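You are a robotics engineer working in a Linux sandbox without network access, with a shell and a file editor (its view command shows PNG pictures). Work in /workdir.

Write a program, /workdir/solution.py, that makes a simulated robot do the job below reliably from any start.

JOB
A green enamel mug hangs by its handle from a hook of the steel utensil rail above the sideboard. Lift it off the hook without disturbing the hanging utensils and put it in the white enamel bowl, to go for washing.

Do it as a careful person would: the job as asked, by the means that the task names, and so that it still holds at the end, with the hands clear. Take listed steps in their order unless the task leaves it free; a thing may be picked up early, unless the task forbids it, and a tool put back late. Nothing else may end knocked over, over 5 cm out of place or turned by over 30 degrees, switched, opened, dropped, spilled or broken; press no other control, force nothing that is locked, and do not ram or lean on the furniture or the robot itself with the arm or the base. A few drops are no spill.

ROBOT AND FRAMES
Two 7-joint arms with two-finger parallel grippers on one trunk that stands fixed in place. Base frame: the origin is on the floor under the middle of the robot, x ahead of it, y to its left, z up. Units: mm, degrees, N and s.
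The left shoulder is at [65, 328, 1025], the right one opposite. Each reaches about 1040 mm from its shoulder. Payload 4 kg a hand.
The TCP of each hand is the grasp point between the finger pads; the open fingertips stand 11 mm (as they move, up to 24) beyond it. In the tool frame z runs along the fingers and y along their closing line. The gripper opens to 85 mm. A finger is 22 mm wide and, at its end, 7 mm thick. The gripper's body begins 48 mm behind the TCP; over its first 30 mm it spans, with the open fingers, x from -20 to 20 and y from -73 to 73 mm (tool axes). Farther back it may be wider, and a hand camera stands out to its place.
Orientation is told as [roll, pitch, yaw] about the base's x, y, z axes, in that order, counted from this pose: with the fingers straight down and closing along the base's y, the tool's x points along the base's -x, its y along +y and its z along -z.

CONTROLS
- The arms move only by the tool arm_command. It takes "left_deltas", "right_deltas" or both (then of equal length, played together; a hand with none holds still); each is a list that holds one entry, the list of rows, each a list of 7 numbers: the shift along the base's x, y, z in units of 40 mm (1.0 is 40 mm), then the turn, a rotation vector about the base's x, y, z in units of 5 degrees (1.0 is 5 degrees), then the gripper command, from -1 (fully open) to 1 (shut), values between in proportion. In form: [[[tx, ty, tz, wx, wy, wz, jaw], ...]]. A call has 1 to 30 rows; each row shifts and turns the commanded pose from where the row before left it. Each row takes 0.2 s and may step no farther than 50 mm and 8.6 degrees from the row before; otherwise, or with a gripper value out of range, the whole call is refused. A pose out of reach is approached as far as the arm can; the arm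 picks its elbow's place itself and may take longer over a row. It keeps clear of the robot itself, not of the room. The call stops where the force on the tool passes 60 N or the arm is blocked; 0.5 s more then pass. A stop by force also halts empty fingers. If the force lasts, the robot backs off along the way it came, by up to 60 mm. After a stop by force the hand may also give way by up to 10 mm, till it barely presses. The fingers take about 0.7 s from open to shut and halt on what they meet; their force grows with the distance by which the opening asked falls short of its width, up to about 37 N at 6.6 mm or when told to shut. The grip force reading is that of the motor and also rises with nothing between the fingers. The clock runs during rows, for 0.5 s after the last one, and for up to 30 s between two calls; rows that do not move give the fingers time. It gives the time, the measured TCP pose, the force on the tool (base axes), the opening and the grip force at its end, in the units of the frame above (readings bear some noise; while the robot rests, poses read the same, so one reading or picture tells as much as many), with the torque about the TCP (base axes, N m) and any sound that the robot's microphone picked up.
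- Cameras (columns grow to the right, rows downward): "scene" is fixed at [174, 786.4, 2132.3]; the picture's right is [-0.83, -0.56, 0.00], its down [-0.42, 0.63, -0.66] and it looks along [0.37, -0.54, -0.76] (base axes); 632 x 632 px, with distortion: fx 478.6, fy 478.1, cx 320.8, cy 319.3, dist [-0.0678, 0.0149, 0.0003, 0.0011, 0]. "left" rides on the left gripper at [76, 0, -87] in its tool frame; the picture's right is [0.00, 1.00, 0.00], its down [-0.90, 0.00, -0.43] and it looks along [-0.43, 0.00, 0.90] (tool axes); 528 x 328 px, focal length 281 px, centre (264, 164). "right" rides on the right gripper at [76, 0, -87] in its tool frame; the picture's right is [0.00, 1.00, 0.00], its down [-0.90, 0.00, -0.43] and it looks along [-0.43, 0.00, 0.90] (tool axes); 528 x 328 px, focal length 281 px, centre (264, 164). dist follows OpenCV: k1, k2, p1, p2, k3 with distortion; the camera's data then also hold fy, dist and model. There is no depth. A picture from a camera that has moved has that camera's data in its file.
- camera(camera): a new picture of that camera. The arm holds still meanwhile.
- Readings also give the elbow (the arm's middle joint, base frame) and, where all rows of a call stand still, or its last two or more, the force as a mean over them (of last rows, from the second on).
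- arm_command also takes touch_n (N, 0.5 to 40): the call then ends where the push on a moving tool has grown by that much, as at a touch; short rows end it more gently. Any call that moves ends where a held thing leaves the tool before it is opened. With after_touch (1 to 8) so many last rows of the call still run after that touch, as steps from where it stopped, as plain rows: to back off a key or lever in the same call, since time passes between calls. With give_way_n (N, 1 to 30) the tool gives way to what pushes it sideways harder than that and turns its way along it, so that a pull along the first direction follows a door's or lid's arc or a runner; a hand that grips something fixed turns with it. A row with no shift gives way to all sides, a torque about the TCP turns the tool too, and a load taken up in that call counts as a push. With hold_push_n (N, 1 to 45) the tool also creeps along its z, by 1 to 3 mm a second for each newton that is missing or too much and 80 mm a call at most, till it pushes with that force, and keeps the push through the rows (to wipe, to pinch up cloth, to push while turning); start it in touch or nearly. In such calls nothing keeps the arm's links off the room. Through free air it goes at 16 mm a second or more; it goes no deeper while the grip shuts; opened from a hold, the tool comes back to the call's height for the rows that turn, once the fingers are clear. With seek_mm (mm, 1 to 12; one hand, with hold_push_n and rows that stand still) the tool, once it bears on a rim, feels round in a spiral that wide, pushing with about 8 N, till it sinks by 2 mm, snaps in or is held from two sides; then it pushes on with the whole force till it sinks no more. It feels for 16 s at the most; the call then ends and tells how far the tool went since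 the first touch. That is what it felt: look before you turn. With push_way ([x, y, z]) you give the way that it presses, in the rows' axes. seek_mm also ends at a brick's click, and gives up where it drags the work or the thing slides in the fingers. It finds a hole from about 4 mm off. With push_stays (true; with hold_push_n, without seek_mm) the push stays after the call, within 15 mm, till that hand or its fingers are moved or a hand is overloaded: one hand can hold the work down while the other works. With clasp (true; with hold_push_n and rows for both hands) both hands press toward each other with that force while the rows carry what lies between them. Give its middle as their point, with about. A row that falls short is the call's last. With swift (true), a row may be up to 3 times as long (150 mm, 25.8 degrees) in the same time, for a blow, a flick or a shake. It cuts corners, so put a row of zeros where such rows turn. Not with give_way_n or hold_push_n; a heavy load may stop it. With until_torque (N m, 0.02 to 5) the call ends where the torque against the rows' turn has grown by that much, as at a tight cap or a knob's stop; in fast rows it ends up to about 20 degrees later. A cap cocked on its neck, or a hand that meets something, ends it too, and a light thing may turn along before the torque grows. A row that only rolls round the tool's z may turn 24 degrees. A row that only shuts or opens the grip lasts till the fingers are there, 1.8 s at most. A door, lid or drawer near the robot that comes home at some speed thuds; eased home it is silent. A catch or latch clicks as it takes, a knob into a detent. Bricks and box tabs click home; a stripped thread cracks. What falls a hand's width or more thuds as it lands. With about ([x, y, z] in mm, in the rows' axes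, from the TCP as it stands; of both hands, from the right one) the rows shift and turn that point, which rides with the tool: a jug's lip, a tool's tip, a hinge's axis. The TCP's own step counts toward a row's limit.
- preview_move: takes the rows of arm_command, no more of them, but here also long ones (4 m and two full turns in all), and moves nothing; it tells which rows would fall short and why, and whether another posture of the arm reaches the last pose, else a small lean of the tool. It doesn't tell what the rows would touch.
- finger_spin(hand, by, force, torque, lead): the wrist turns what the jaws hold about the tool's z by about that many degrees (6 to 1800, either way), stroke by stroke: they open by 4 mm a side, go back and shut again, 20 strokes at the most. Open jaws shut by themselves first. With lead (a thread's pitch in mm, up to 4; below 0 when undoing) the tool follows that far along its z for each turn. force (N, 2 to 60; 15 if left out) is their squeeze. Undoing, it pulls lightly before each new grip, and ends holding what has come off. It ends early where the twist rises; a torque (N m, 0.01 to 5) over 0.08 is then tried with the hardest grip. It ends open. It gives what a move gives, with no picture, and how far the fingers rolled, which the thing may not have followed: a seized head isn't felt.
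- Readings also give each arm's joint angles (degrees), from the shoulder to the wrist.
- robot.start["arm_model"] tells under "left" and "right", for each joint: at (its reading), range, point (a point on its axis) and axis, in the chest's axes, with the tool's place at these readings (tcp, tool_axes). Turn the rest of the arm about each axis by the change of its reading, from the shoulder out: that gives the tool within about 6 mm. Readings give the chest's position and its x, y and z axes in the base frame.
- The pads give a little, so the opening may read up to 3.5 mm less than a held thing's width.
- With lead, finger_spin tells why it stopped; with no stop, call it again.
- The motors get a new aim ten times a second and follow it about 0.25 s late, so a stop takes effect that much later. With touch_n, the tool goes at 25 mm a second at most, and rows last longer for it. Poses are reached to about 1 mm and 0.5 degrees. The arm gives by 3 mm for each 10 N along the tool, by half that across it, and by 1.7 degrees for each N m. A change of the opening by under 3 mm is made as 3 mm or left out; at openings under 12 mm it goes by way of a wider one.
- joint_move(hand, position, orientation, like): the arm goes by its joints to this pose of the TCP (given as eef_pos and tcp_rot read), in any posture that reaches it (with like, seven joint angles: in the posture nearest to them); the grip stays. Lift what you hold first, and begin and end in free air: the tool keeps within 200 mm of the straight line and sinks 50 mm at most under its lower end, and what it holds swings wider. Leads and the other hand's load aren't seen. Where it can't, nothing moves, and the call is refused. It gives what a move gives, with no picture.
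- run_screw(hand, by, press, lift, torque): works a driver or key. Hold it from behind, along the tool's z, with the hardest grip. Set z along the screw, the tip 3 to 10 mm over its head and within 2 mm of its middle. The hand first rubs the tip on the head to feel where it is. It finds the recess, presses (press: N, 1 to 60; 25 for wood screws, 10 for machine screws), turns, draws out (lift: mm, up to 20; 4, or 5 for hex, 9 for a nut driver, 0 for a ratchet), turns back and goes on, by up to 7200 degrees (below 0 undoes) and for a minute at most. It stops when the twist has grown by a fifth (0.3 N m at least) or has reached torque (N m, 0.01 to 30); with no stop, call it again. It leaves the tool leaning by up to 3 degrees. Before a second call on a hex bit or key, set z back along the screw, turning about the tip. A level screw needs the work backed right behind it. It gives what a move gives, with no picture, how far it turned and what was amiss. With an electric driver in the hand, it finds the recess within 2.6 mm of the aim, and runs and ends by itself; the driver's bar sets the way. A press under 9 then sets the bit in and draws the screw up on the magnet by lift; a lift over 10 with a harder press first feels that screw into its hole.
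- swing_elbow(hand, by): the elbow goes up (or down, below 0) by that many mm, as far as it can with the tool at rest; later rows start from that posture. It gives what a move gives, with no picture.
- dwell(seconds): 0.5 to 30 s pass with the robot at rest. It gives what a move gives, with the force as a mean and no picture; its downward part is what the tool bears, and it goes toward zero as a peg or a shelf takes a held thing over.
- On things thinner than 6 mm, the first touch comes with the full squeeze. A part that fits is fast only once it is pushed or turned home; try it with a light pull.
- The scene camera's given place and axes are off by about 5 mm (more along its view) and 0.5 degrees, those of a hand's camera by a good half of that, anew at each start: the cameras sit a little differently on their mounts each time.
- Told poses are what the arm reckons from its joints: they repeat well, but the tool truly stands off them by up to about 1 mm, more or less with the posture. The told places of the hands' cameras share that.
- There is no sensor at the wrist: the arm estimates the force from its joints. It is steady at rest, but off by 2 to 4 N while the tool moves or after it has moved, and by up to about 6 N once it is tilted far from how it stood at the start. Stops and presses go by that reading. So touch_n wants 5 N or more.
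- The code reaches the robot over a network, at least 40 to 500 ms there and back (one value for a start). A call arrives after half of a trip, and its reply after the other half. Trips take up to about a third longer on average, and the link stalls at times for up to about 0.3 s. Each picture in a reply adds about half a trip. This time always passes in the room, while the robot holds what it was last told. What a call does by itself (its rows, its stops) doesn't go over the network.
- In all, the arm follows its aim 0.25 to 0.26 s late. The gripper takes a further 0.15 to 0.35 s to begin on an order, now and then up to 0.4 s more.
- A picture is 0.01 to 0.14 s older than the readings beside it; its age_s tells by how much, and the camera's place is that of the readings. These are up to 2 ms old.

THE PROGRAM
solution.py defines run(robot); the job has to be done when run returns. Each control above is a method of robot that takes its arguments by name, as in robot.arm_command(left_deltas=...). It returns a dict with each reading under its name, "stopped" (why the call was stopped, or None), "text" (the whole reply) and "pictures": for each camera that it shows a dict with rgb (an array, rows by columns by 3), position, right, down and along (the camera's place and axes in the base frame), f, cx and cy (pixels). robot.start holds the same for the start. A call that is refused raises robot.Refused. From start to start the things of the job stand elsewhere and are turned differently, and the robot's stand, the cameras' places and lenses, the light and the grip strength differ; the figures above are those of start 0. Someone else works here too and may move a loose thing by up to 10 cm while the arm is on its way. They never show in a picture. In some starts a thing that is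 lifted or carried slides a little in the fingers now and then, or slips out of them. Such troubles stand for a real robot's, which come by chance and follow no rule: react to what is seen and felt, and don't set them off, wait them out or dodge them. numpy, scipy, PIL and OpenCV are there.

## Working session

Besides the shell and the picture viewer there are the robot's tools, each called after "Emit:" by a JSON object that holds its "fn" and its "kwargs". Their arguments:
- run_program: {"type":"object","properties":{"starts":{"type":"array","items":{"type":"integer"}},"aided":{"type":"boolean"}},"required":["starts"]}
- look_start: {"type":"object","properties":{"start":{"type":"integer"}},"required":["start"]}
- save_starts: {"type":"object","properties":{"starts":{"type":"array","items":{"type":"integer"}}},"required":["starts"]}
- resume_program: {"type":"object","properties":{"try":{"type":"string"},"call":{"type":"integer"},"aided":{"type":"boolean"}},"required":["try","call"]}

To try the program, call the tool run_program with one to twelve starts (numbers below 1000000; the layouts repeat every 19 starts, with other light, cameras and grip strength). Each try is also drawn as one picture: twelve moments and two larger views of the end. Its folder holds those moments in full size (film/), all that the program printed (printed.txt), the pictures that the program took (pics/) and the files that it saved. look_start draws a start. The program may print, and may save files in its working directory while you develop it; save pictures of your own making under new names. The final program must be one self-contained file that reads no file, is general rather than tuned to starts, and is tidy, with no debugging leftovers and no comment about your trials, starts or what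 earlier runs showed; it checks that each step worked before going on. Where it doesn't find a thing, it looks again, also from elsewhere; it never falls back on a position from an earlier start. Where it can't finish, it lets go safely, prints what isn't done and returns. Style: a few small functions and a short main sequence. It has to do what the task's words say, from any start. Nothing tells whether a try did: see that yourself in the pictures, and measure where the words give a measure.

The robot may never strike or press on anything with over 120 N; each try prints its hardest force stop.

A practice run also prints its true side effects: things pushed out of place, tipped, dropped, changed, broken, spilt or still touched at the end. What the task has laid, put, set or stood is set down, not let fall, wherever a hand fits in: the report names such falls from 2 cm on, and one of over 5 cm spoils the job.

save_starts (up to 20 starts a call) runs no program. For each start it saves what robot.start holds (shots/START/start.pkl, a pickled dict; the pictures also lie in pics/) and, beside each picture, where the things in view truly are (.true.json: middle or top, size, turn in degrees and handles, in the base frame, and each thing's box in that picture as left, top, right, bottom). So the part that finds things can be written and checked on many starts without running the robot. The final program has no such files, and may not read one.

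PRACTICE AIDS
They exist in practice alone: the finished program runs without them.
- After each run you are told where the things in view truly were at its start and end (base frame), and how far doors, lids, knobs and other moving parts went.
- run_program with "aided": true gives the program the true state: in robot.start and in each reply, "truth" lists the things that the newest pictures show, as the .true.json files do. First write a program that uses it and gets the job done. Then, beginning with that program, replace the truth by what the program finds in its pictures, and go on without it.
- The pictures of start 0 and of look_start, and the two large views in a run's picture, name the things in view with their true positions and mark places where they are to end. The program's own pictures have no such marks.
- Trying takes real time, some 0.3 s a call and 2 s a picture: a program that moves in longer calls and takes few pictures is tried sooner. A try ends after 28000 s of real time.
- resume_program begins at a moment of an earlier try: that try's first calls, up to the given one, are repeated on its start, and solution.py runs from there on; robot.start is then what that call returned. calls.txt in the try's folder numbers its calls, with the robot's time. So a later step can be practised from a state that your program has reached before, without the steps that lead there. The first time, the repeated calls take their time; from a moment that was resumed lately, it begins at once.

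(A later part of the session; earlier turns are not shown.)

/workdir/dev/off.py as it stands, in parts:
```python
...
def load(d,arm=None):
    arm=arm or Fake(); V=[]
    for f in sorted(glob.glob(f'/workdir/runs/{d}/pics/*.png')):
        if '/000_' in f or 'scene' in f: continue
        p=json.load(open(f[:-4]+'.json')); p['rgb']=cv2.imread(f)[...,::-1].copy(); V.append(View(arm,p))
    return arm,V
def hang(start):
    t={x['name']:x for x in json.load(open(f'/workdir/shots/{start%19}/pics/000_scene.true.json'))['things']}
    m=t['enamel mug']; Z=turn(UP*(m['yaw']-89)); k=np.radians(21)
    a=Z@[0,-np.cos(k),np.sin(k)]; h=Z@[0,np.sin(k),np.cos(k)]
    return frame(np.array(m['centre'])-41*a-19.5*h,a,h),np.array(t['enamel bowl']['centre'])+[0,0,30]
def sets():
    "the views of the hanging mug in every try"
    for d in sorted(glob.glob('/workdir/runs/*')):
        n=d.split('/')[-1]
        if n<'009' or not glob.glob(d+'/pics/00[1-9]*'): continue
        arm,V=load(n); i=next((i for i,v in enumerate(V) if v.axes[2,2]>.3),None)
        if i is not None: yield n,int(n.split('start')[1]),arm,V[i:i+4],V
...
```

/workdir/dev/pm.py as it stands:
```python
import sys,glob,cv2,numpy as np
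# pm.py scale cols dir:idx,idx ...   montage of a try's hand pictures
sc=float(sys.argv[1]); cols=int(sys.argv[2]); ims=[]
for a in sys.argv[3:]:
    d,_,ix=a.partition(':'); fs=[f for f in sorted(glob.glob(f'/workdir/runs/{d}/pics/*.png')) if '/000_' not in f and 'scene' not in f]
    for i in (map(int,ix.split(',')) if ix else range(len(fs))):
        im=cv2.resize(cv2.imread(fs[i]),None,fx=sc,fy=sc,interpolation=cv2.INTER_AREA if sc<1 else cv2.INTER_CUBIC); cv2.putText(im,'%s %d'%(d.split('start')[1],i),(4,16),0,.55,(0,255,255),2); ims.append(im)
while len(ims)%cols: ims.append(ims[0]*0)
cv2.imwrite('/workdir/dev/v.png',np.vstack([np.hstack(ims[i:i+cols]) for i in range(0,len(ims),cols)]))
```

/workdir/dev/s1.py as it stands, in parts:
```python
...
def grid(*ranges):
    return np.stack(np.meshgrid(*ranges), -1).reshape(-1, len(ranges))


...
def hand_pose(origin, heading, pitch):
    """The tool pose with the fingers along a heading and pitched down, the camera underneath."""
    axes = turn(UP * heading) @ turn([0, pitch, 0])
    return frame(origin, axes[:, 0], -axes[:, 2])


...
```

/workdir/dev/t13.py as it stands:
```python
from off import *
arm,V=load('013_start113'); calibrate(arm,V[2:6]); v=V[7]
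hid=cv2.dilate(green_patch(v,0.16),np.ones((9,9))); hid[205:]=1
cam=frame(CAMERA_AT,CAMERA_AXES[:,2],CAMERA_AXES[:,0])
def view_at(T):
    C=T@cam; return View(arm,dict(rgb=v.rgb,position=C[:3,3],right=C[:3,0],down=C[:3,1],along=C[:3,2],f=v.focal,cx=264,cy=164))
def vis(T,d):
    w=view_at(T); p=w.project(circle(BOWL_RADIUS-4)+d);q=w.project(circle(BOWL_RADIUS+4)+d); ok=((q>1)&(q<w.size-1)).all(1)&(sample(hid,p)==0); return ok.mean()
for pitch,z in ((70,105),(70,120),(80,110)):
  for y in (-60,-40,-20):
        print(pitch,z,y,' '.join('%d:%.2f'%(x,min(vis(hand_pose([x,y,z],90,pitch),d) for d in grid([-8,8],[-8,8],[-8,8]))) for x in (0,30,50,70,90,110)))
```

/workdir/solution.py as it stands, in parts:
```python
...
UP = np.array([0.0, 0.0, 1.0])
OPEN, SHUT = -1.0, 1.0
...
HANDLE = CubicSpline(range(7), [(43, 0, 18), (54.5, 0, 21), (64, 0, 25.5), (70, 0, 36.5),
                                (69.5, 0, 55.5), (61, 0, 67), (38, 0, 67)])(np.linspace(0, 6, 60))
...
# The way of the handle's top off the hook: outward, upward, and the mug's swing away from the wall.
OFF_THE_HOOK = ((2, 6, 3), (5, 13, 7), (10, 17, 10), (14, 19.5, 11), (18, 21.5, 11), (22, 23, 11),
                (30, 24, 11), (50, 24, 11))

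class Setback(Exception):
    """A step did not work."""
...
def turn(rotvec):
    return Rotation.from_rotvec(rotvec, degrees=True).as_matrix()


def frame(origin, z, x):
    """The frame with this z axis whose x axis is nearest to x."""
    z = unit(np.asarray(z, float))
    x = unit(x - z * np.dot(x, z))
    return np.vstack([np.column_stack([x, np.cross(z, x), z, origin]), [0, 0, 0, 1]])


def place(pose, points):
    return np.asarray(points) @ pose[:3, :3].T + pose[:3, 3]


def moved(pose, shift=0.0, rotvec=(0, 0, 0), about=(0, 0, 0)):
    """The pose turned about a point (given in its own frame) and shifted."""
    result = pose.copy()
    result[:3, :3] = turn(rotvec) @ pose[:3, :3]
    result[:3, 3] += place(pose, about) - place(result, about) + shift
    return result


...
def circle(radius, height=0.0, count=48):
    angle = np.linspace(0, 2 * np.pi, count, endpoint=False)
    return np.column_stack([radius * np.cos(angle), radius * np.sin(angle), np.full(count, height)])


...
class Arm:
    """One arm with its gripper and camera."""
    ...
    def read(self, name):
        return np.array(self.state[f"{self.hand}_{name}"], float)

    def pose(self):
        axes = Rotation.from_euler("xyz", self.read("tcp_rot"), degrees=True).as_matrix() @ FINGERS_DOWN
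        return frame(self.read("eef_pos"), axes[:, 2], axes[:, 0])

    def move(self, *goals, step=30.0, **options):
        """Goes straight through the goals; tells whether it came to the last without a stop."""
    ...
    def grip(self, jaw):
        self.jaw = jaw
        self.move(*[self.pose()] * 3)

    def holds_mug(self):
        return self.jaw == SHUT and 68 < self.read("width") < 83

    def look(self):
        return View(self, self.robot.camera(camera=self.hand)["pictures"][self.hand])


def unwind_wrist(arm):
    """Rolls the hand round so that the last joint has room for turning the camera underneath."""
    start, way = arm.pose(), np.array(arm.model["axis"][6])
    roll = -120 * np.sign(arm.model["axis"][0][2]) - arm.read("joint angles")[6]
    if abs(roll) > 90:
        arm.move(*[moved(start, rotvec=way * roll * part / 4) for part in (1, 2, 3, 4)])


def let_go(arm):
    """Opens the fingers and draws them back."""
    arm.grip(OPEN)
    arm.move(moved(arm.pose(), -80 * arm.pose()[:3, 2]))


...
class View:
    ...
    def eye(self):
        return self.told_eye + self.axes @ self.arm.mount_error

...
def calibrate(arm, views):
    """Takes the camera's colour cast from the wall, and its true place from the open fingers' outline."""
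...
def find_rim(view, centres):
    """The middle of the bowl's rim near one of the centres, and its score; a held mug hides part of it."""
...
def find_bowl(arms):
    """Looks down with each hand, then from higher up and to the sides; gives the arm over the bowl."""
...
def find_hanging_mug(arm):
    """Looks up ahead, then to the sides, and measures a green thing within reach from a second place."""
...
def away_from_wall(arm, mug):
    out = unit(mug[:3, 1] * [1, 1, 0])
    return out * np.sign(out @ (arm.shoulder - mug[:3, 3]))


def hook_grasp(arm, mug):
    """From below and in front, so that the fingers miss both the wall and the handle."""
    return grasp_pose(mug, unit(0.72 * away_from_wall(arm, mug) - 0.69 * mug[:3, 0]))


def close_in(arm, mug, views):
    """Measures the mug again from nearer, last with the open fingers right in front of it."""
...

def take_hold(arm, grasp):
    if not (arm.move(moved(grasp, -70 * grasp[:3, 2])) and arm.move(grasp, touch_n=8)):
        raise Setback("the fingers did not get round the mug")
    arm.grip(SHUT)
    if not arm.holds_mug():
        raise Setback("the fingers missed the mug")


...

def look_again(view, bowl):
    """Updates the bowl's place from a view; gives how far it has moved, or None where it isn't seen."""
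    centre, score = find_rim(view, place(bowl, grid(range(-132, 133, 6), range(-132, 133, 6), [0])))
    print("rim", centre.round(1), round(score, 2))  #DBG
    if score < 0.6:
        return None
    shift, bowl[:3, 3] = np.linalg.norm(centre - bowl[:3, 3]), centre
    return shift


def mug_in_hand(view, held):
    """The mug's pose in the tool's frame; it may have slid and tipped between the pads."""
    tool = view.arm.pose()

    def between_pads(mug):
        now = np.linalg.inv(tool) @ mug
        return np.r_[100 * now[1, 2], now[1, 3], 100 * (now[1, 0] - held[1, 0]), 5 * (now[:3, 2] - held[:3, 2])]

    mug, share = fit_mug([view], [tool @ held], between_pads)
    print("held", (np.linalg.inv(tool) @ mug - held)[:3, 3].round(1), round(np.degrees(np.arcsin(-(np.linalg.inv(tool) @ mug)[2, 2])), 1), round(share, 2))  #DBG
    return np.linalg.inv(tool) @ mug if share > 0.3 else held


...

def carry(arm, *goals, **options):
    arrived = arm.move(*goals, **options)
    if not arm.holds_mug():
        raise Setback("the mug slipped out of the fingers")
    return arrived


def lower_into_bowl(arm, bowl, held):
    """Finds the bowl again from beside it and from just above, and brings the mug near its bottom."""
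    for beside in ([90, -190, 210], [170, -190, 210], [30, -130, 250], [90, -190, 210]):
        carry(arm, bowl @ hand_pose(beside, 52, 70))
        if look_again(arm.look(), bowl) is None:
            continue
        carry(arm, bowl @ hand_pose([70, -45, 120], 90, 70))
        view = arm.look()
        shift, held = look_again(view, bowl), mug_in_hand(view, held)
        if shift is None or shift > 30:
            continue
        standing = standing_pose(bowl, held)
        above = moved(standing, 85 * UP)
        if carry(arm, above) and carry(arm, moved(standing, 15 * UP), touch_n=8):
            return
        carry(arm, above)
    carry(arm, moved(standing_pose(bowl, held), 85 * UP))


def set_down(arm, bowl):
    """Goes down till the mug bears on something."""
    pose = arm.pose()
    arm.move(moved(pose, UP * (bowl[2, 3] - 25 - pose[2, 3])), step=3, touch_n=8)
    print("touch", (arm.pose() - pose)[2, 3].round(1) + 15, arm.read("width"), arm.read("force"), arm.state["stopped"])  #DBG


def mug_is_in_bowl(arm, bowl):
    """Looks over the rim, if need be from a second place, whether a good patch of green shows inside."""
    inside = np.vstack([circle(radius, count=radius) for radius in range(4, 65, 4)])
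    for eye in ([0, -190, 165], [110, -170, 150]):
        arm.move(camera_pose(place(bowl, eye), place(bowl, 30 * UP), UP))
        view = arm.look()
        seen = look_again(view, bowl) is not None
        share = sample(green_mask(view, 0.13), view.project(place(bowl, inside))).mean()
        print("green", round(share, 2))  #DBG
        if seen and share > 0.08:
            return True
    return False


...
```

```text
mug [ 666.1  370.1 1524.2] 0.77 [-0.3  1.4  3.6]
mug [ 664.6  369.8 1525.1] 0.73 [-0.3  1.4  3.6]
rim [314.4 305.3 911.1] 0.97
rim [309.6 306.2 907.5] 0.76
held [-4.9  1.8 10. ] 40.9 0.73
touch 4.800000000000001 77.2 [-0.6 -2.3  0.8] stopped in row 6 (left hand): the force on the tool changed by as much as was asked; the commanded pose now lies on the row's line, as far along as the tool got
rim [311.2 307.7 914.4] 0.77
green 0.28
Done: the mug is in the bowl.
```

```bash
cd /workdir; python dev/pm.py 0.7 4 014_start123:6,7,8,9,10,11,14 014_start122:7 014_start121:7 014_start120:6 014_start124:6 014_start116:6
```

```text
(no output)
```

View /workdir/dev/v.png

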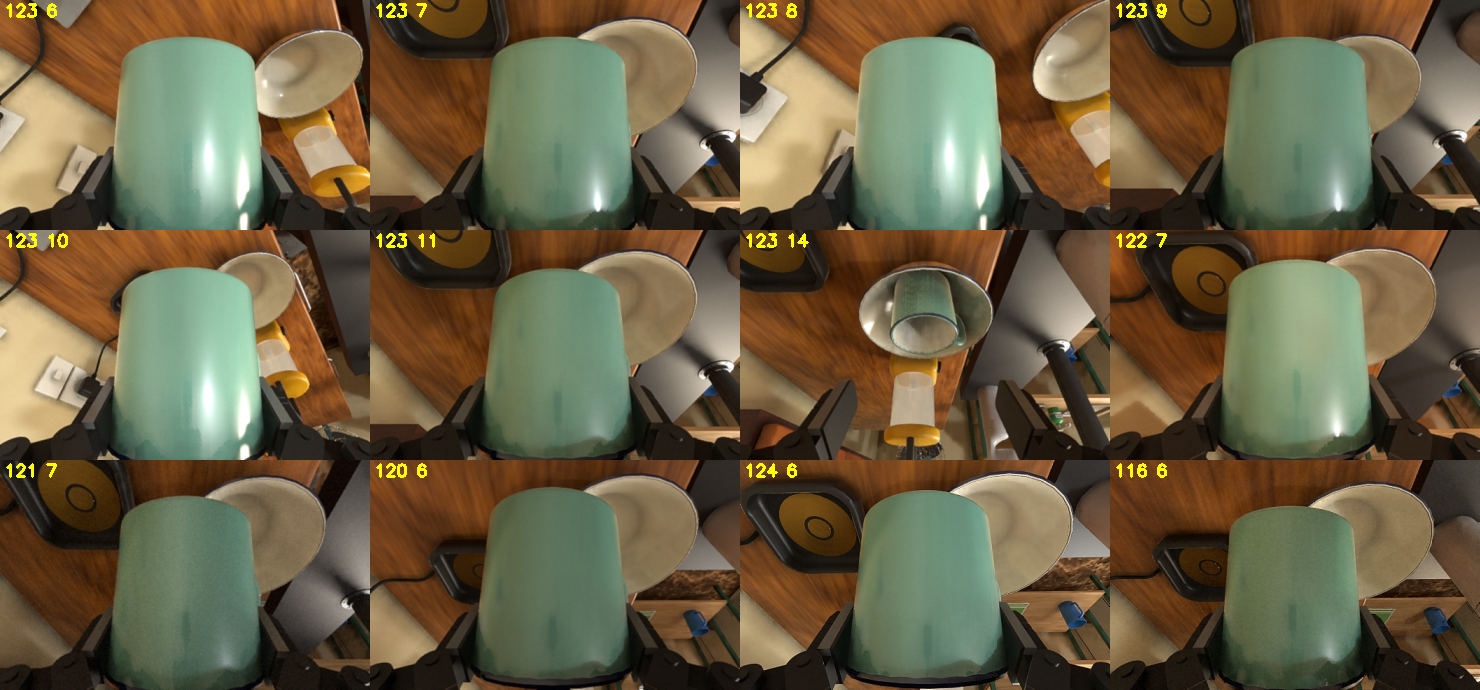

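```bash
cd /workdir/dev; cat >> t13.py <<'EOF'
print()
for pitch in (60,70,80):
  for z in (85,95,105):
        print(pitch,z,' '.join('%d:%.2f/%.2f'%(y,vis(hand_pose([0,y,z],90,pitch),0),min(vis(hand_pose([0,y,z],90,pitch),d) for d in grid([-8,8],[-8,8],[-8,8]))) for y in (-50,-40,-30,-20,-10,0,10)))
EOF
python t13.py | tail -9
```

```text
60 85 -50:0.35/0.23 -40:0.52/0.35 -30:0.44/0.38 -20:0.40/0.35 -10:0.38/0.35 0:0.35/0.31 10:0.31/0.29
60 95 -50:0.50/0.25 -40:0.48/0.35 -30:0.40/0.33 -20:0.35/0.31 -10:0.31/0.29 0:0.31/0.27 10:0.27/0.25
60 105 -50:0.46/0.23 -40:0.42/0.29 -30:0.35/0.31 -20:0.35/0.29 -10:0.31/0.27 0:0.31/0.27 10:0.27/0.23
70 85 -50:0.29/0.12 -40:0.35/0.21 -30:0.58/0.33 -20:0.46/0.38 -10:0.40/0.35 0:0.38/0.31 10:0.35/0.31
70 95 -50:0.25/0.12 -40:0.33/0.19 -30:0.50/0.33 -20:0.40/0.35 -10:0.40/0.33 0:0.35/0.31 10:0.35/0.31
70 105 -50:0.12/0.08 -40:0.42/0.12 -30:0.44/0.33 -20:0.40/0.29 -10:0.35/0.29 0:0.31/0.27 10:0.27/0.23
80 85 -50:0.15/0.08 -40:0.23/0.15 -30:0.31/0.19 -20:0.56/0.25 -10:0.46/0.42 0:0.46/0.35 10:0.38/0.31
80 95 -50:0.12/0.04 -40:0.21/0.08 -30:0.27/0.12 -20:0.52/0.23 -10:0.46/0.35 0:0.44/0.33 10:0.35/0.31
80 105 -50:0.12/0.00 -40:0.15/0.04 -30:0.23/0.08 -20:0.50/0.17 -10:0.42/0.31 0:0.35/0.27 10:0.33/0.29
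```

```bash
cd /workdir; python - <<'EOF'
s=open('solution.py').read()
a=s.index('def look_again'); b=s.index('def mug_in_hand')
s=s[:a]+'''def find_bowl_again(view, bowl, reach, least):
    """Updates the bowl's place if its rim shows within reach of where it was; tells whether it does."""
    steps = range(-reach, reach + 1, 6)
    centre, score = find_rim(view, place(bowl, grid(steps, steps, [0])))
    print("rim", centre.round(1), round(score, 2))  #DBG
    sight = centre - view.eye()
    centre += sight / sight[2] * (bowl[2, 3] - centre[2]) / 2  # its height stays, so the two measures are averaged
    found = score > least and abs(centre - bowl[:3, 3]).max() < reach + 6
    if found:
        bowl[:3, 3] = centre
    return found


'''+s[b:]
s=s.replace('''        if look_again(arm.look(), bowl) is None:
            continue
        carry(arm, bowl @ hand_pose([70, -45, 120], 90, 70))
        view = arm.look()
        shift, held = look_again(view, bowl), mug_in_hand(view, held)
        if shift is None or shift > 30:
            continue
''','''        if not find_bowl_again(arm.look(), bowl, 132, 0.72):
            continue
        carry(arm, bowl @ hand_pose([0, -25, 92], 90, 70))
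        view = arm.look()
        held = mug_in_hand(view, held)
        if not find_bowl_again(view, bowl, 12, 0.5):
            continue
''')
s=s.replace("seen = look_again(view, bowl) is not None","seen = find_bowl_again(view, bowl, 132, 0.6)")
s=s.replace("[170, -190, 210], [30, -130, 250]","[140, -190, 260], [30, -190, 260]")
open('solution.py','w').write(s)
EOF
cd dev; cat > t15.py <<'EOF'
from off import *
import io,contextlib
def q(f,*a):
    with contextlib.redirect_stdout(io.StringIO()): return f(*a)
for n,st,arm,H,V in sets():
    if not n.startswith('013'): continue
    calibrate(arm,H); arm.held=True; mug,b=hang(st); B=frame(b,UP,turn(UP*(-45 if st%19 in(15,18) else 0))[:,0])
    i=V.index(H[-1])+1; side,near=V[i:i+2]; o=[]
    for r in (0,25,50,90):
        e=[]
        for d in circle(r,count=8 if r else 1):
            bowl=moved(B,d)
            if q(find_bowl_again,near,bowl,12,.5): e.append(np.linalg.norm((bowl-B)[:2,3]).round())
        o.append((r,np.array(e)))
    print(n,*o)
EOF
python t15.py
```

```text
013_start105 (0, array([1.])) (25, array([0., 0., 0.])) (50, array([], dtype=float64)) (90, array([], dtype=float64))
013_start107 (0, array([2.])) (25, array([2., 2.])) (50, array([], dtype=float64)) (90, array([], dtype=float64))
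013_start108 (0, array([1.])) (25, array([1., 1.])) (50, array([], dtype=float64)) (90, array([], dtype=float64))
013_start109 (0, array([1.])) (25, array([1., 1.])) (50, array([], dtype=float64)) (90, array([], dtype=float64))
013_start110 (0, array([3.])) (25, array([2.])) (50, array([], dtype=float64)) (90, array([], dtype=float64))
013_start111 (0, array([1.])) (25, array([1.])) (50, array([], dtype=float64)) (90, array([], dtype=float64))
013_start112 (0, array([1.])) (25, array([1., 1.])) (50, array([], dtype=float64)) (90, array([], dtype=float64))
013_start113 (0, array([1.])) (25, array([2.])) (50, array([], dtype=float64)) (90, array([], dtype=float64))
```

```bash
cd /workdir; cp solution.py dev/s2.py; cat >> solution.py <<'EOF'


def run(robot):
    arm, bowl = find_bowl([Arm(robot, "left"), Arm(robot, "right")])
    unwind_wrist(arm)
    mug, views = find_hanging_mug(arm)
    mug = close_in(arm, mug, views)
    take_hold(arm, hook_grasp(arm, mug))
    held = np.linalg.inv(arm.pose()) @ mug
    start, out = arm.pose(), away_from_wall(arm, mug)
    top = place(np.linalg.inv(start) @ mug, HANDLE[place(mug, HANDLE)[:, 2].argmax()])
    for stretch in (1.0, 0.85, 1.15, 0.7, 1.3, 0.55, 1.45):
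        way = [moved(start, out * outward + UP * upward * stretch, np.cross(out, UP) * swing, top)
               for outward, upward, swing in OFF_THE_HOOK]
        ok = arm.move(*way, touch_n=9)
        d = place(arm.pose(), top) - place(start, top)
        reached = np.argmin([np.linalg.norm(place(pose, top) - place(arm.pose(), top)) for pose in way])
        back = arm.move(*way[:reached][::-1], start, touch_n=12)
        print(stretch, ok, round(d @ out, 1), round(d[2], 1), back, (place(arm.pose(), top) - place(start, top)).round(1), arm.read("width"))
        if not back:
            break
    let_go(arm)
EOF
```

```text
(no output)
```

Emit:
{"fn": "run_program", "kwargs": {"starts": [106,107,113]}}

```text
start 106: the program ran to its end; ended at 73 s after 30 calls; force stops 0; side effects: none; picture: runs/015_start106/film.png
truly, at the start (base frame, mm): enamel mug middle [716.0, 337.0, 1558.0], turned 89.0 degrees; enamel bowl middle [368.0, 254.0, 886.0], turned 7.0 degrees; lantern middle [410.0, 550.0, 971.0], turned -90.0 degrees; lantern switch middle [361.0, 532.0, 900.0], turned to -9.0 degrees (shut -9.0, open 9.0); hibiscus drawer middle [635.0, 528.0, 1164.0], slid to 0.0 (shut 0.0, open 117.0); mace drawer middle [635.0, 528.0, 1064.0], slid to 0.0 (shut 0.0, open 117.0); lantern charger middle [570.0, 300.0, 870.0], turned -90.0 degrees; cardamom drawer middle [635.0, 528.0, 1264.0], slid to 0.0 (shut 0.0, open 117.0); sprung minus contact middle [524.0, 50.0, 893.0], slid to -0.0 (shut 0.0, open 4.0); rechargeable cell middle [391.0, 52.0, 871.0], turned -10.0 degrees; cell charger middle [570.0, 50.0, 878.0], turned -90.0 degrees; lantern charger plug middle [758.0, 320.0, 1000.0], turned -90.0 degrees; selim pod drawer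 middle [635.0, 528.0, 1364.0], slid to 0.0 (shut 0.0, open 117.0); lantern charger cord middle [714.0, 317.0, 888.0]; lemon grass drawer middle [635.0, 663.0, 1164.0], slid to 0.0 (shut 0.0, open 117.0); garlic drawer middle [635.0, 663.0, 1064.0], slid to 0.0 (shut 0.0, open 117.0)
truly, at the end (base frame, mm): enamel mug middle [709.0, 336.0, 1559.0], turned 98.0 degrees; enamel bowl middle [368.0, 254.0, 886.0], turned 7.0 degrees; potato masher middle [716.0, 140.0, 1479.0], turned -180.0 degrees; whisk middle [713.0, 33.0, 1462.0], turned 92.0 degrees; bay leaf drawer middle [635.0, 528.0, 1564.0], slid to 0.0 (shut 0.0, open 117.0); coriander drawer middle [635.0, 528.0, 1464.0], slid to 0.0 (shut 0.0, open 117.0); turner middle [710.0, -60.0, 1446.0], turned 180.0 degrees; selim pod drawer middle [635.0, 528.0, 1364.0], slid to 0.0 (shut 0.0, open 117.0); sprung minus contact middle [524.0, 50.0, 893.0], slid to -0.0 (shut 0.0, open 4.0); cardamom drawer middle [635.0, 528.0, 1264.0], slid to 0.0 (shut 0.0, open 117.0); rechargeable cell middle [391.0, 52.0, 871.0], turned -10.0 degrees; cell charger middle [570.0, 50.0, 878.0], turned -90.0 degrees; cell charger wall switch middle [757.0, 34.0, 999.0], turned to 9.0 degrees (shut -9.0, open 9.0); cinnamon drawer middle [635.0, 663.0, 1564.0], slid to 0.0 (shut 0.0, open 117.0); cumin drawer middle [635.0, 663.0, 1464.0], slid to 0.0 (shut 0.0, open 117.0); dispenser bottle middle [662.0, -610.0, 1114.0], turned -115.0 degrees
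truly, parts that move: lantern switch turns from -9 (shut) to 9 (open) degrees: -9 at the start, -9 to -9 on the way, -9 at the end; hibiscus drawer slides from 0 (shut) to 117 (open) mm: 0 at the start, 0 to 0 on the way, 0 at the end; mace drawer slides from 0 (shut) to 117 (open) mm: 0 at the start, 0 to 0 on the way, 0 at the end; cardamom drawer slides from 0 (shut) to 117 (open) mm: 0 at the start, 0 to 0 on the way, 0 at the end; sprung minus contact slides from 0 (shut) to 4 (open) mm: -0 at the start, -0 to -0 on the way, -0 at the end; selim pod drawer slides from 0 (shut) to 117 (open) mm: 0 at the start, 0 to 0 on the way, 0 at the end; lemon grass drawer slides from 0 (shut) to 117 (open) mm: 0 at the start, 0 to 0 on the way, 0 at the end; garlic drawer slides from 0 (shut) to 117 (open) mm: 0 at the start, 0 to 0 on the way, 0 at the end
bowl left [366.2 254.5 923.7] 0.97
mug [ 716.8  367.2 1528.1] 1.0
mug [ 715.1  367.  1528.1] 0.87 [0.5 1.5 2.2]
mug [ 715.5  367.6 1527.9] 0.83 [0.5 1.5 2.2]
1.0 True 50.5 24.0 True [ 0.1 -0.7  0.2] 78.3
0.85 True 49.9 19.7 True [ 0.6 -0.9  0.4] 78.3
1.15 True 51.0 27.0 True [-0.1  1.   1. ] 77.2
0.7 False 4.5 8.8 True [0.3 0.8 1. ] 77.2
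1.3 True 50.0 30.9 True [-1.1  0.9  2.5] 77.2
0.55 False 2.3 3.7 True [-1.   0.7  2.2] 77.2
1.45 True 49.9 33.2 True [-0.8  0.2  2.5] 77.2

start 107: the program ran to its end; ended at 70 s after 29 calls; force stops 0; side effects: none; picture: runs/015_start107/film.png
truly, at the start (base frame, mm): enamel mug middle [716.0, -313.0, 1558.0], turned 89.0 degrees; enamel bowl middle [359.0, -311.0, 886.0], turned -87.0 degrees; basil drawer middle [635.0, 283.0, 1164.0], slid to 0.0 (shut 0.0, open 117.0); vanilla drawer middle [635.0, 283.0, 1064.0], slid to 0.0 (shut 0.0, open 117.0); sesame drawer middle [635.0, 418.0, 1164.0], slid to 0.0 (shut 0.0, open 117.0); tamarind drawer middle [635.0, 418.0, 1064.0], slid to 0.0 (shut 0.0, open 117.0); dried shrimp drawer middle [635.0, 283.0, 1264.0], slid to 0.0 (shut 0.0, open 117.0); locust bean drawer middle [635.0, 418.0, 1264.0], slid to 0.0 (shut 0.0, open 117.0); lantern middle [410.0, -100.0, 971.0], turned -90.0 degrees; lantern switch middle [361.0, -118.0, 900.0], turned to -9.0 degrees (shut -9.0, open 9.0); mint drawer middle [635.0, 148.0, 1164.0], slid to 0.0 (shut 0.0, open 117.0); allspice drawer middle [635.0, 148.0, 1064.0], slid to 0.0 (shut 0.0, open 117.0); lantern charger middle [570.0, -350.0, 870.0], turned -90.0 degrees; hibiscus drawer middle [635.0, -122.0, 1164.0], slid to 0.0 (shut 0.0, open 117.0); mustard seed drawer middle [635.0, 553.0, 1164.0], slid to 0.0 (shut 0.0, open 117.0); mace drawer middle [635.0, -122.0, 1064.0], slid to 0.0 (shut 0.0, open 117.0)
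truly, at the end (base frame, mm): enamel mug middle [709.0, -314.0, 1559.0], turned 99.0 degrees; enamel bowl middle [359.0, -311.0, 886.0], turned -87.0 degrees; potato masher middle [716.0, -510.0, 1479.0], turned -180.0 degrees; whisk middle [713.0, -617.0, 1462.0], turned 92.0 degrees; basil drawer middle [635.0, 283.0, 1164.0], slid to 0.0 (shut 0.0, open 117.0); vanilla drawer middle [635.0, 283.0, 1064.0], slid to 0.0 (shut 0.0, open 117.0); sesame drawer middle [635.0, 418.0, 1164.0], slid to 0.0 (shut 0.0, open 117.0); tamarind drawer middle [635.0, 418.0, 1064.0], slid to 0.0 (shut 0.0, open 117.0); bay leaf drawer middle [635.0, -122.0, 1564.0], slid to 0.0 (shut 0.0, open 117.0); coriander drawer middle [635.0, -122.0, 1464.0], slid to 0.0 (shut 0.0, open 117.0); dried shrimp drawer middle [635.0, 283.0, 1264.0], slid to 0.0 (shut 0.0, open 117.0); locust bean drawer middle [635.0, 418.0, 1264.0], slid to 0.0 (shut 0.0, open 117.0); turner middle [710.0, -710.0, 1446.0], turned 180.0 degrees; selim pod drawer middle [635.0, -122.0, 1364.0], slid to 0.0 (shut 0.0, open 117.0); mint drawer middle [635.0, 148.0, 1164.0], slid to 0.0 (shut 0.0, open 117.0); allspice drawer middle [635.0, 148.0, 1064.0], slid to 0.0 (shut 0.0, open 117.0)
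truly, parts that move: basil drawer slides from 0 (shut) to 117 (open) mm: 0 at the start, 0 to 0 on the way, 0 at the end; vanilla drawer slides from 0 (shut) to 117 (open) mm: 0 at the start, 0 to 0 on the way, 0 at the end; sesame drawer slides from 0 (shut) to 117 (open) mm: 0 at the start, 0 to 0 on the way, 0 at the end; tamarind drawer slides from 0 (shut) to 117 (open) mm: 0 at the start, 0 to 0 on the way, 0 at the end; dried shrimp drawer slides from 0 (shut) to 117 (open) mm: 0 at the start, 0 to 0 on the way, 0 at the end; locust bean drawer slides from 0 (shut) to 117 (open) mm: 0 at the start, 0 to 0 on the way, 0 at the end; lantern switch turns from -9 (shut) to 9 (open) degrees: -9 at the start, -9 to -9 on the way, -9 at the end; mint drawer slides from 0 (shut) to 117 (open) mm: 0 at the start, 0 to 0 on the way, 0 at the end
bowl left [523.1 715.6 874.8] 0.29
bowl right [ 360.2 -310.1  918.8] 0.98
mug [ 714.  -285.9 1526.9] 0.93
mug [ 715.2 -285.2 1527.5] 0.81 [-0.7  0.3  1.2]
mug [ 716.1 -283.9 1527.8] 0.72 [-0.7  0.3  1.2]
1.0 True 50.7 23.6 True [ 1.3 -0.7  0.3] 78.7
0.85 True 50.5 20.5 True [ 0.  -0.3 -0.5] 78.7
1.15 True 50.8 27.4 True [0.6 0.7 0.3] 78.4
0.7 False 12.5 13.0 True [-0.1  1.1  1.5] 78.7
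1.3 True 50.9 30.7 True [ 0.4 -0.   0.5] 78.4
0.55 False 10.6 8.6 True [0.2 0.8 0.6] 78.4
1.45 True 51.0 35.2 False [-1.5  0.4  4.6] 77.6

start 113: the program ran to its end; ended at 73 s after 31 calls; force stops 0; side effects: none; picture: runs/015_start113/film.png
truly, at the start (base frame, mm): enamel mug middle [709.0, -516.0, 1558.0], turned 44.0 degrees; enamel bowl middle [441.0, -302.0, 886.0], turned -53.0 degrees; rechargeable cell middle [278.0, -487.0, 871.0], turned -55.0 degrees; sprung minus contact middle [370.0, -582.0, 893.0], slid to -0.0 (shut 0.0, open 4.0); lantern charger middle [580.0, -438.0, 870.0], turned -135.0 degrees; lantern middle [643.0, -148.0, 971.0], turned -135.0 degrees; lantern switch middle [596.0, -127.0, 900.0], turned to -9.0 degrees (shut -9.0, open 9.0); cell charger middle [403.0, -615.0, 878.0], turned -135.0 degrees; hibiscus drawer middle [787.0, -324.0, 1164.0], slid to 0.0 (shut 0.0, open 117.0); mace drawer middle [787.0, -324.0, 1064.0], slid to 0.0 (shut 0.0, open 117.0); match drawer middle [387.0, -462.0, 721.0], slid to 0.0 (shut 0.0, open 281.0); cardamom drawer middle [787.0, -324.0, 1264.0], slid to 0.0 (shut 0.0, open 117.0); cell charger plug middle [571.0, -712.0, 1000.0], turned -135.0 degrees; lantern charger cord middle [694.0, -529.0, 888.0]
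truly, at the end (base frame, mm): enamel mug middle [702.0, -509.0, 1559.0], turned 53.0 degrees; enamel bowl middle [441.0, -302.0, 886.0], turned -53.0 degrees; potato masher middle [570.0, -655.0, 1479.0], turned 135.0 degrees; whisk middle [492.0, -728.0, 1462.0], turned 47.0 degrees; bay leaf drawer middle [787.0, -324.0, 1564.0], slid to 0.0 (shut 0.0, open 117.0); coriander drawer middle [787.0, -324.0, 1464.0], slid to 0.0 (shut 0.0, open 117.0); turner middle [425.0, -792.0, 1446.0], turned 135.0 degrees; selim pod drawer middle [787.0, -324.0, 1364.0], slid to 0.0 (shut 0.0, open 117.0); cardamom drawer middle [787.0, -324.0, 1264.0], slid to 0.0 (shut 0.0, open 117.0); cinnamon drawer middle [882.0, -228.0, 1564.0], slid to 0.0 (shut 0.0, open 117.0); cumin drawer middle [882.0, -228.0, 1464.0], slid to 0.0 (shut 0.0, open 117.0); white pepper drawer middle [882.0, -228.0, 1364.0], slid to 0.0 (shut 0.0, open 117.0)
truly, parts that move: sprung minus contact slides from 0 (shut) to 4 (open) mm: -0 at the start, -0 to -0 on the way, -0 at the end; lantern switch turns from -9 (shut) to 9 (open) degrees: -9 at the start, -9 to -9 on the way, -9 at the end; hibiscus drawer slides from 0 (shut) to 117 (open) mm: 0 at the start, 0 to 0 on the way, 0 at the end; mace drawer slides from 0 (shut) to 117 (open) mm: 0 at the start, 0 to 0 on the way, 0 at the end; match drawer slides from 0 (shut) to 281 (open) mm: 0 at the start, 0 to 0 on the way, 0 at the end; cardamom drawer slides from 0 (shut) to 117 (open) mm: 0 at the start, 0 to 0 on the way, 0 at the end; selim pod drawer slides from 0 (shut) to 117 (open) mm: 0 at the start, 0 to 0 on the way, 0 at the end; coriander drawer slides from 0 (shut) to 117 (open) mm: 0 at the start, 0 to 0 on the way, 0 at the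 end
bowl left [ 381.7  501.9 1058.4] 0.42
bowl right [ 436.8 -297.4  924. ] 1.0
mug [ 728.6 -496.5 1523.1] 0.95
mug [ 732.2 -493.5 1526.9] 0.82 [-3.4  0.   5. ]
mug [ 733.3 -493.  1528.6] 0.7 [-4.4  0.2  6.6]
1.0 True 50.3 24.4 True [ 0.1 -0.8  0.8] 78.4
0.85 False 13.5 16.4 True [ 0.7  0.7 -0.4] 78.4
1.15 True 50.7 27.8 True [ 0.2 -0.2  0.1] 78.4
0.7 False 12.8 13.0 True [-0.8 -0.2  0.5] 78.4
1.3 True 50.0 30.9 True [-1.3 -0.7  2.1] 78.0
0.55 False 9.2 7.3 True [-0.4  0.9  0.6] 78.0
1.45 True 50.0 35.4 False [-3.4  0.5  4.5] 77.2
```

```bash
cd /workdir; cp dev/s2.py solution.py; python - <<'EOF'
s=open('solution.py').read()
s=s.replace('''OFF_THE_HOOK = ((2, 6, 3), (5, 13, 7), (10, 17, 10), (14, 19.5, 11), (18, 21.5, 11), (22, 23, 11),
                (30, 24, 11), (50, 24, 11))''','''OFF_THE_HOOK = ((2, 6.5, 3), (5, 13.5, 7), (10, 18, 10), (14, 20.5, 11), (18, 22.5, 11), (22, 24, 11),
                (30, 25, 11), (50, 25, 11))''')
a=s.index('def take_hold'); b=s.index('def find_bowl_again')
s=s[:a]+'''def take_hold(arm, mug):
    """Closes the fingers on the hanging mug; gives its pose in the tool's frame."""
    grasp = hook_grasp(arm, mug)
    if not (arm.move(moved(grasp, -70 * grasp[:3, 2])) and arm.move(grasp, touch_n=8)):
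        raise Setback("the fingers did not get round the mug")
    arm.grip(SHUT)
    if not arm.holds_mug():
        raise Setback("the fingers missed the mug")
    return np.linalg.inv(arm.pose()) @ mug


def carry(arm, *goals, **options):
    """Moves with the mug in the hand; tells whether it came to the last goal."""
    arrived = arm.move(*goals, **options)
    if not arm.holds_mug():
        raise Setback("the mug slipped out of the fingers")
    return arrived


def unhook(arm, mug):
    """Lifts the handle over the hook's tip; where it catches, goes back and lifts it higher."""
    start, out = arm.pose(), away_from_wall(arm, mug)
    top = place(np.linalg.inv(start) @ mug, HANDLE[place(mug, HANDLE)[:, 2].argmax()])
    for stretch in (1.0, 1.2, 1.4):
        way = [moved(start, out * outward + UP * upward * stretch, np.cross(out, UP) * swing, top)
               for outward, upward, swing in OFF_THE_HOOK]
        if carry(arm, *way, touch_n=9):
            carry(arm, moved(way[-1], 90 * out - 40 * UP))
            return
        print("caught", (place(arm.pose(), top) - place(start, top)).round(1), arm.state["stopped"])  #DBG
        reached = np.argmin([np.linalg.norm(place(pose, top) - place(arm.pose(), top)) for pose in way])
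        carry(arm, *way[:reached][::-1], start, touch_n=12)
    raise Setback("the handle did not come off the hook")


'''+s[b:]
a=s.index('def carry(arm, *goals, **options):\n    arrived'); b=s.index('def lower_into_bowl')
s=s[:a]+s[b:]
a=s.index('def set_down'); b=s.index('def mug_is_in_bowl')
s=s[:a]+'''def set_down(arm, bowl):
    """Goes down till the mug bears on something."""
    pose = arm.pose()
    arm.move(moved(pose, UP * (bowl[2, 3] - 25 - pose[2, 3])), step=3, touch_n=8)
    print("touch", round((arm.pose() - pose)[2, 3] + 15, 1), arm.read("width"))  #DBG
    if arm.holds_mug() and not arm.state["stopped"]:
        raise Setback("the mug met nothing to stand on")


'''+s[b:]
a=s.index('def run(')
s=s[:a]+'''def run(robot):
    try:
        arm, bowl = find_bowl([Arm(robot, "left"), Arm(robot, "right")])
        unwind_wrist(arm)
        for _ in range(3):
            mug, views = find_hanging_mug(arm)
            bowl = frame(bowl[:3, 3], UP, -away_from_wall(arm, mug))
            try:
                mug = close_in(arm, mug, views)
                held = take_hold(arm, mug)
                unhook(arm, mug)
                lower_into_bowl(arm, bowl, held)
            except Setback as setback:
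                print(f"Setback: {setback}.")
            else:
                set_down(arm, bowl)
            let_go(arm)
            if mug_is_in_bowl(arm, bowl):
                print("Done: the mug is in the bowl.")
                return
        raise Setback("three attempts failed")
    except (Setback, robot.Refused) as setback:
        print(f"Not done, the mug is not in the bowl: {setback}.")
'''
open('solution.py','w').write(s)
EOF
cp solution.py dev/s3.py
cat > dev/faults.py <<'EOF'


_run, _unhook, _find_bowl, _again, _count = run, unhook, find_bowl, find_bowl_again, [0, 0]


def run(robot):
    global unhook, find_bowl, find_bowl_again
    key = round(robot.start["left_eef_pos"][0] * 10 + robot.start["left_eef_pos"][1] * 10) 
    mode = MODES.get(key)
    print("key", key, mode)

    def unhook_fault(arm, mug):
        _count[0] += 1
        if mode == "hook" and _count[0] == 1:
            arm.move(moved(arm.pose(), UP * 6))
            arm.grip(OPEN)
            raise Setback("test")
        _unhook(arm, mug)

    def bowl_fault(arms):
        arm, bowl = _find_bowl(arms)
        if isinstance(mode, tuple):
            bowl[:2, 3] += mode
        return arm, bowl

    def again_fault(view, bowl, reach, least):
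        _count[1] += 1
        if (mode, _count[1]) in (("drop_side", 1), ("drop_near", 2)):
            view.arm.grip(OPEN); view.arm.grip(SHUT); view.arm.grip(SHUT)
            return True
        return _again(view, bowl, reach, least)
    unhook, find_bowl, find_bowl_again = unhook_fault, bowl_fault, again_fault
    _run(robot)
EOF
python - <<'EOF'
import pickle
for s in range(38):
    d=pickle.load(open(f'/workdir/shots/{s}/start.pkl','rb')); p=d['left_eef_pos']; print(s,round(p[0]*10+p[1]*10),end='; ')
EOF
```

```text
0 7087; 1 7097; 2 7091; 3 7089; 4 7087; 5 7090; 6 7083; 7 7093; 8 7089; 9 7084; 10 7091; 11 7096; 12 7092; 13 7094; 14 7091; 15 7089; 16 7093; 17 7092; 18 7101; 19 7090; 20 7089; 21 7092; 22 7085; 23 7084; 24 7084; 25 7090; 26 7087; 27 7091; 28 7094; 29 7095; 30 7090; 31 7094; 32 7090; 33 7085; 34 7094; 35 7098; 36 7092; 37 7092; 
```

```bash
cd /workdir; cat dev/s3.py dev/faults.py > solution.py; echo 'MODES = {7087: "hook", 7097: "drop_near", 7083: "drop_side", 7096: (100, 0), 7101: (-70, 70), 7085: (-100, 0), 7095: (0, -100)}' >> solution.py
```

```text
(no output)
```

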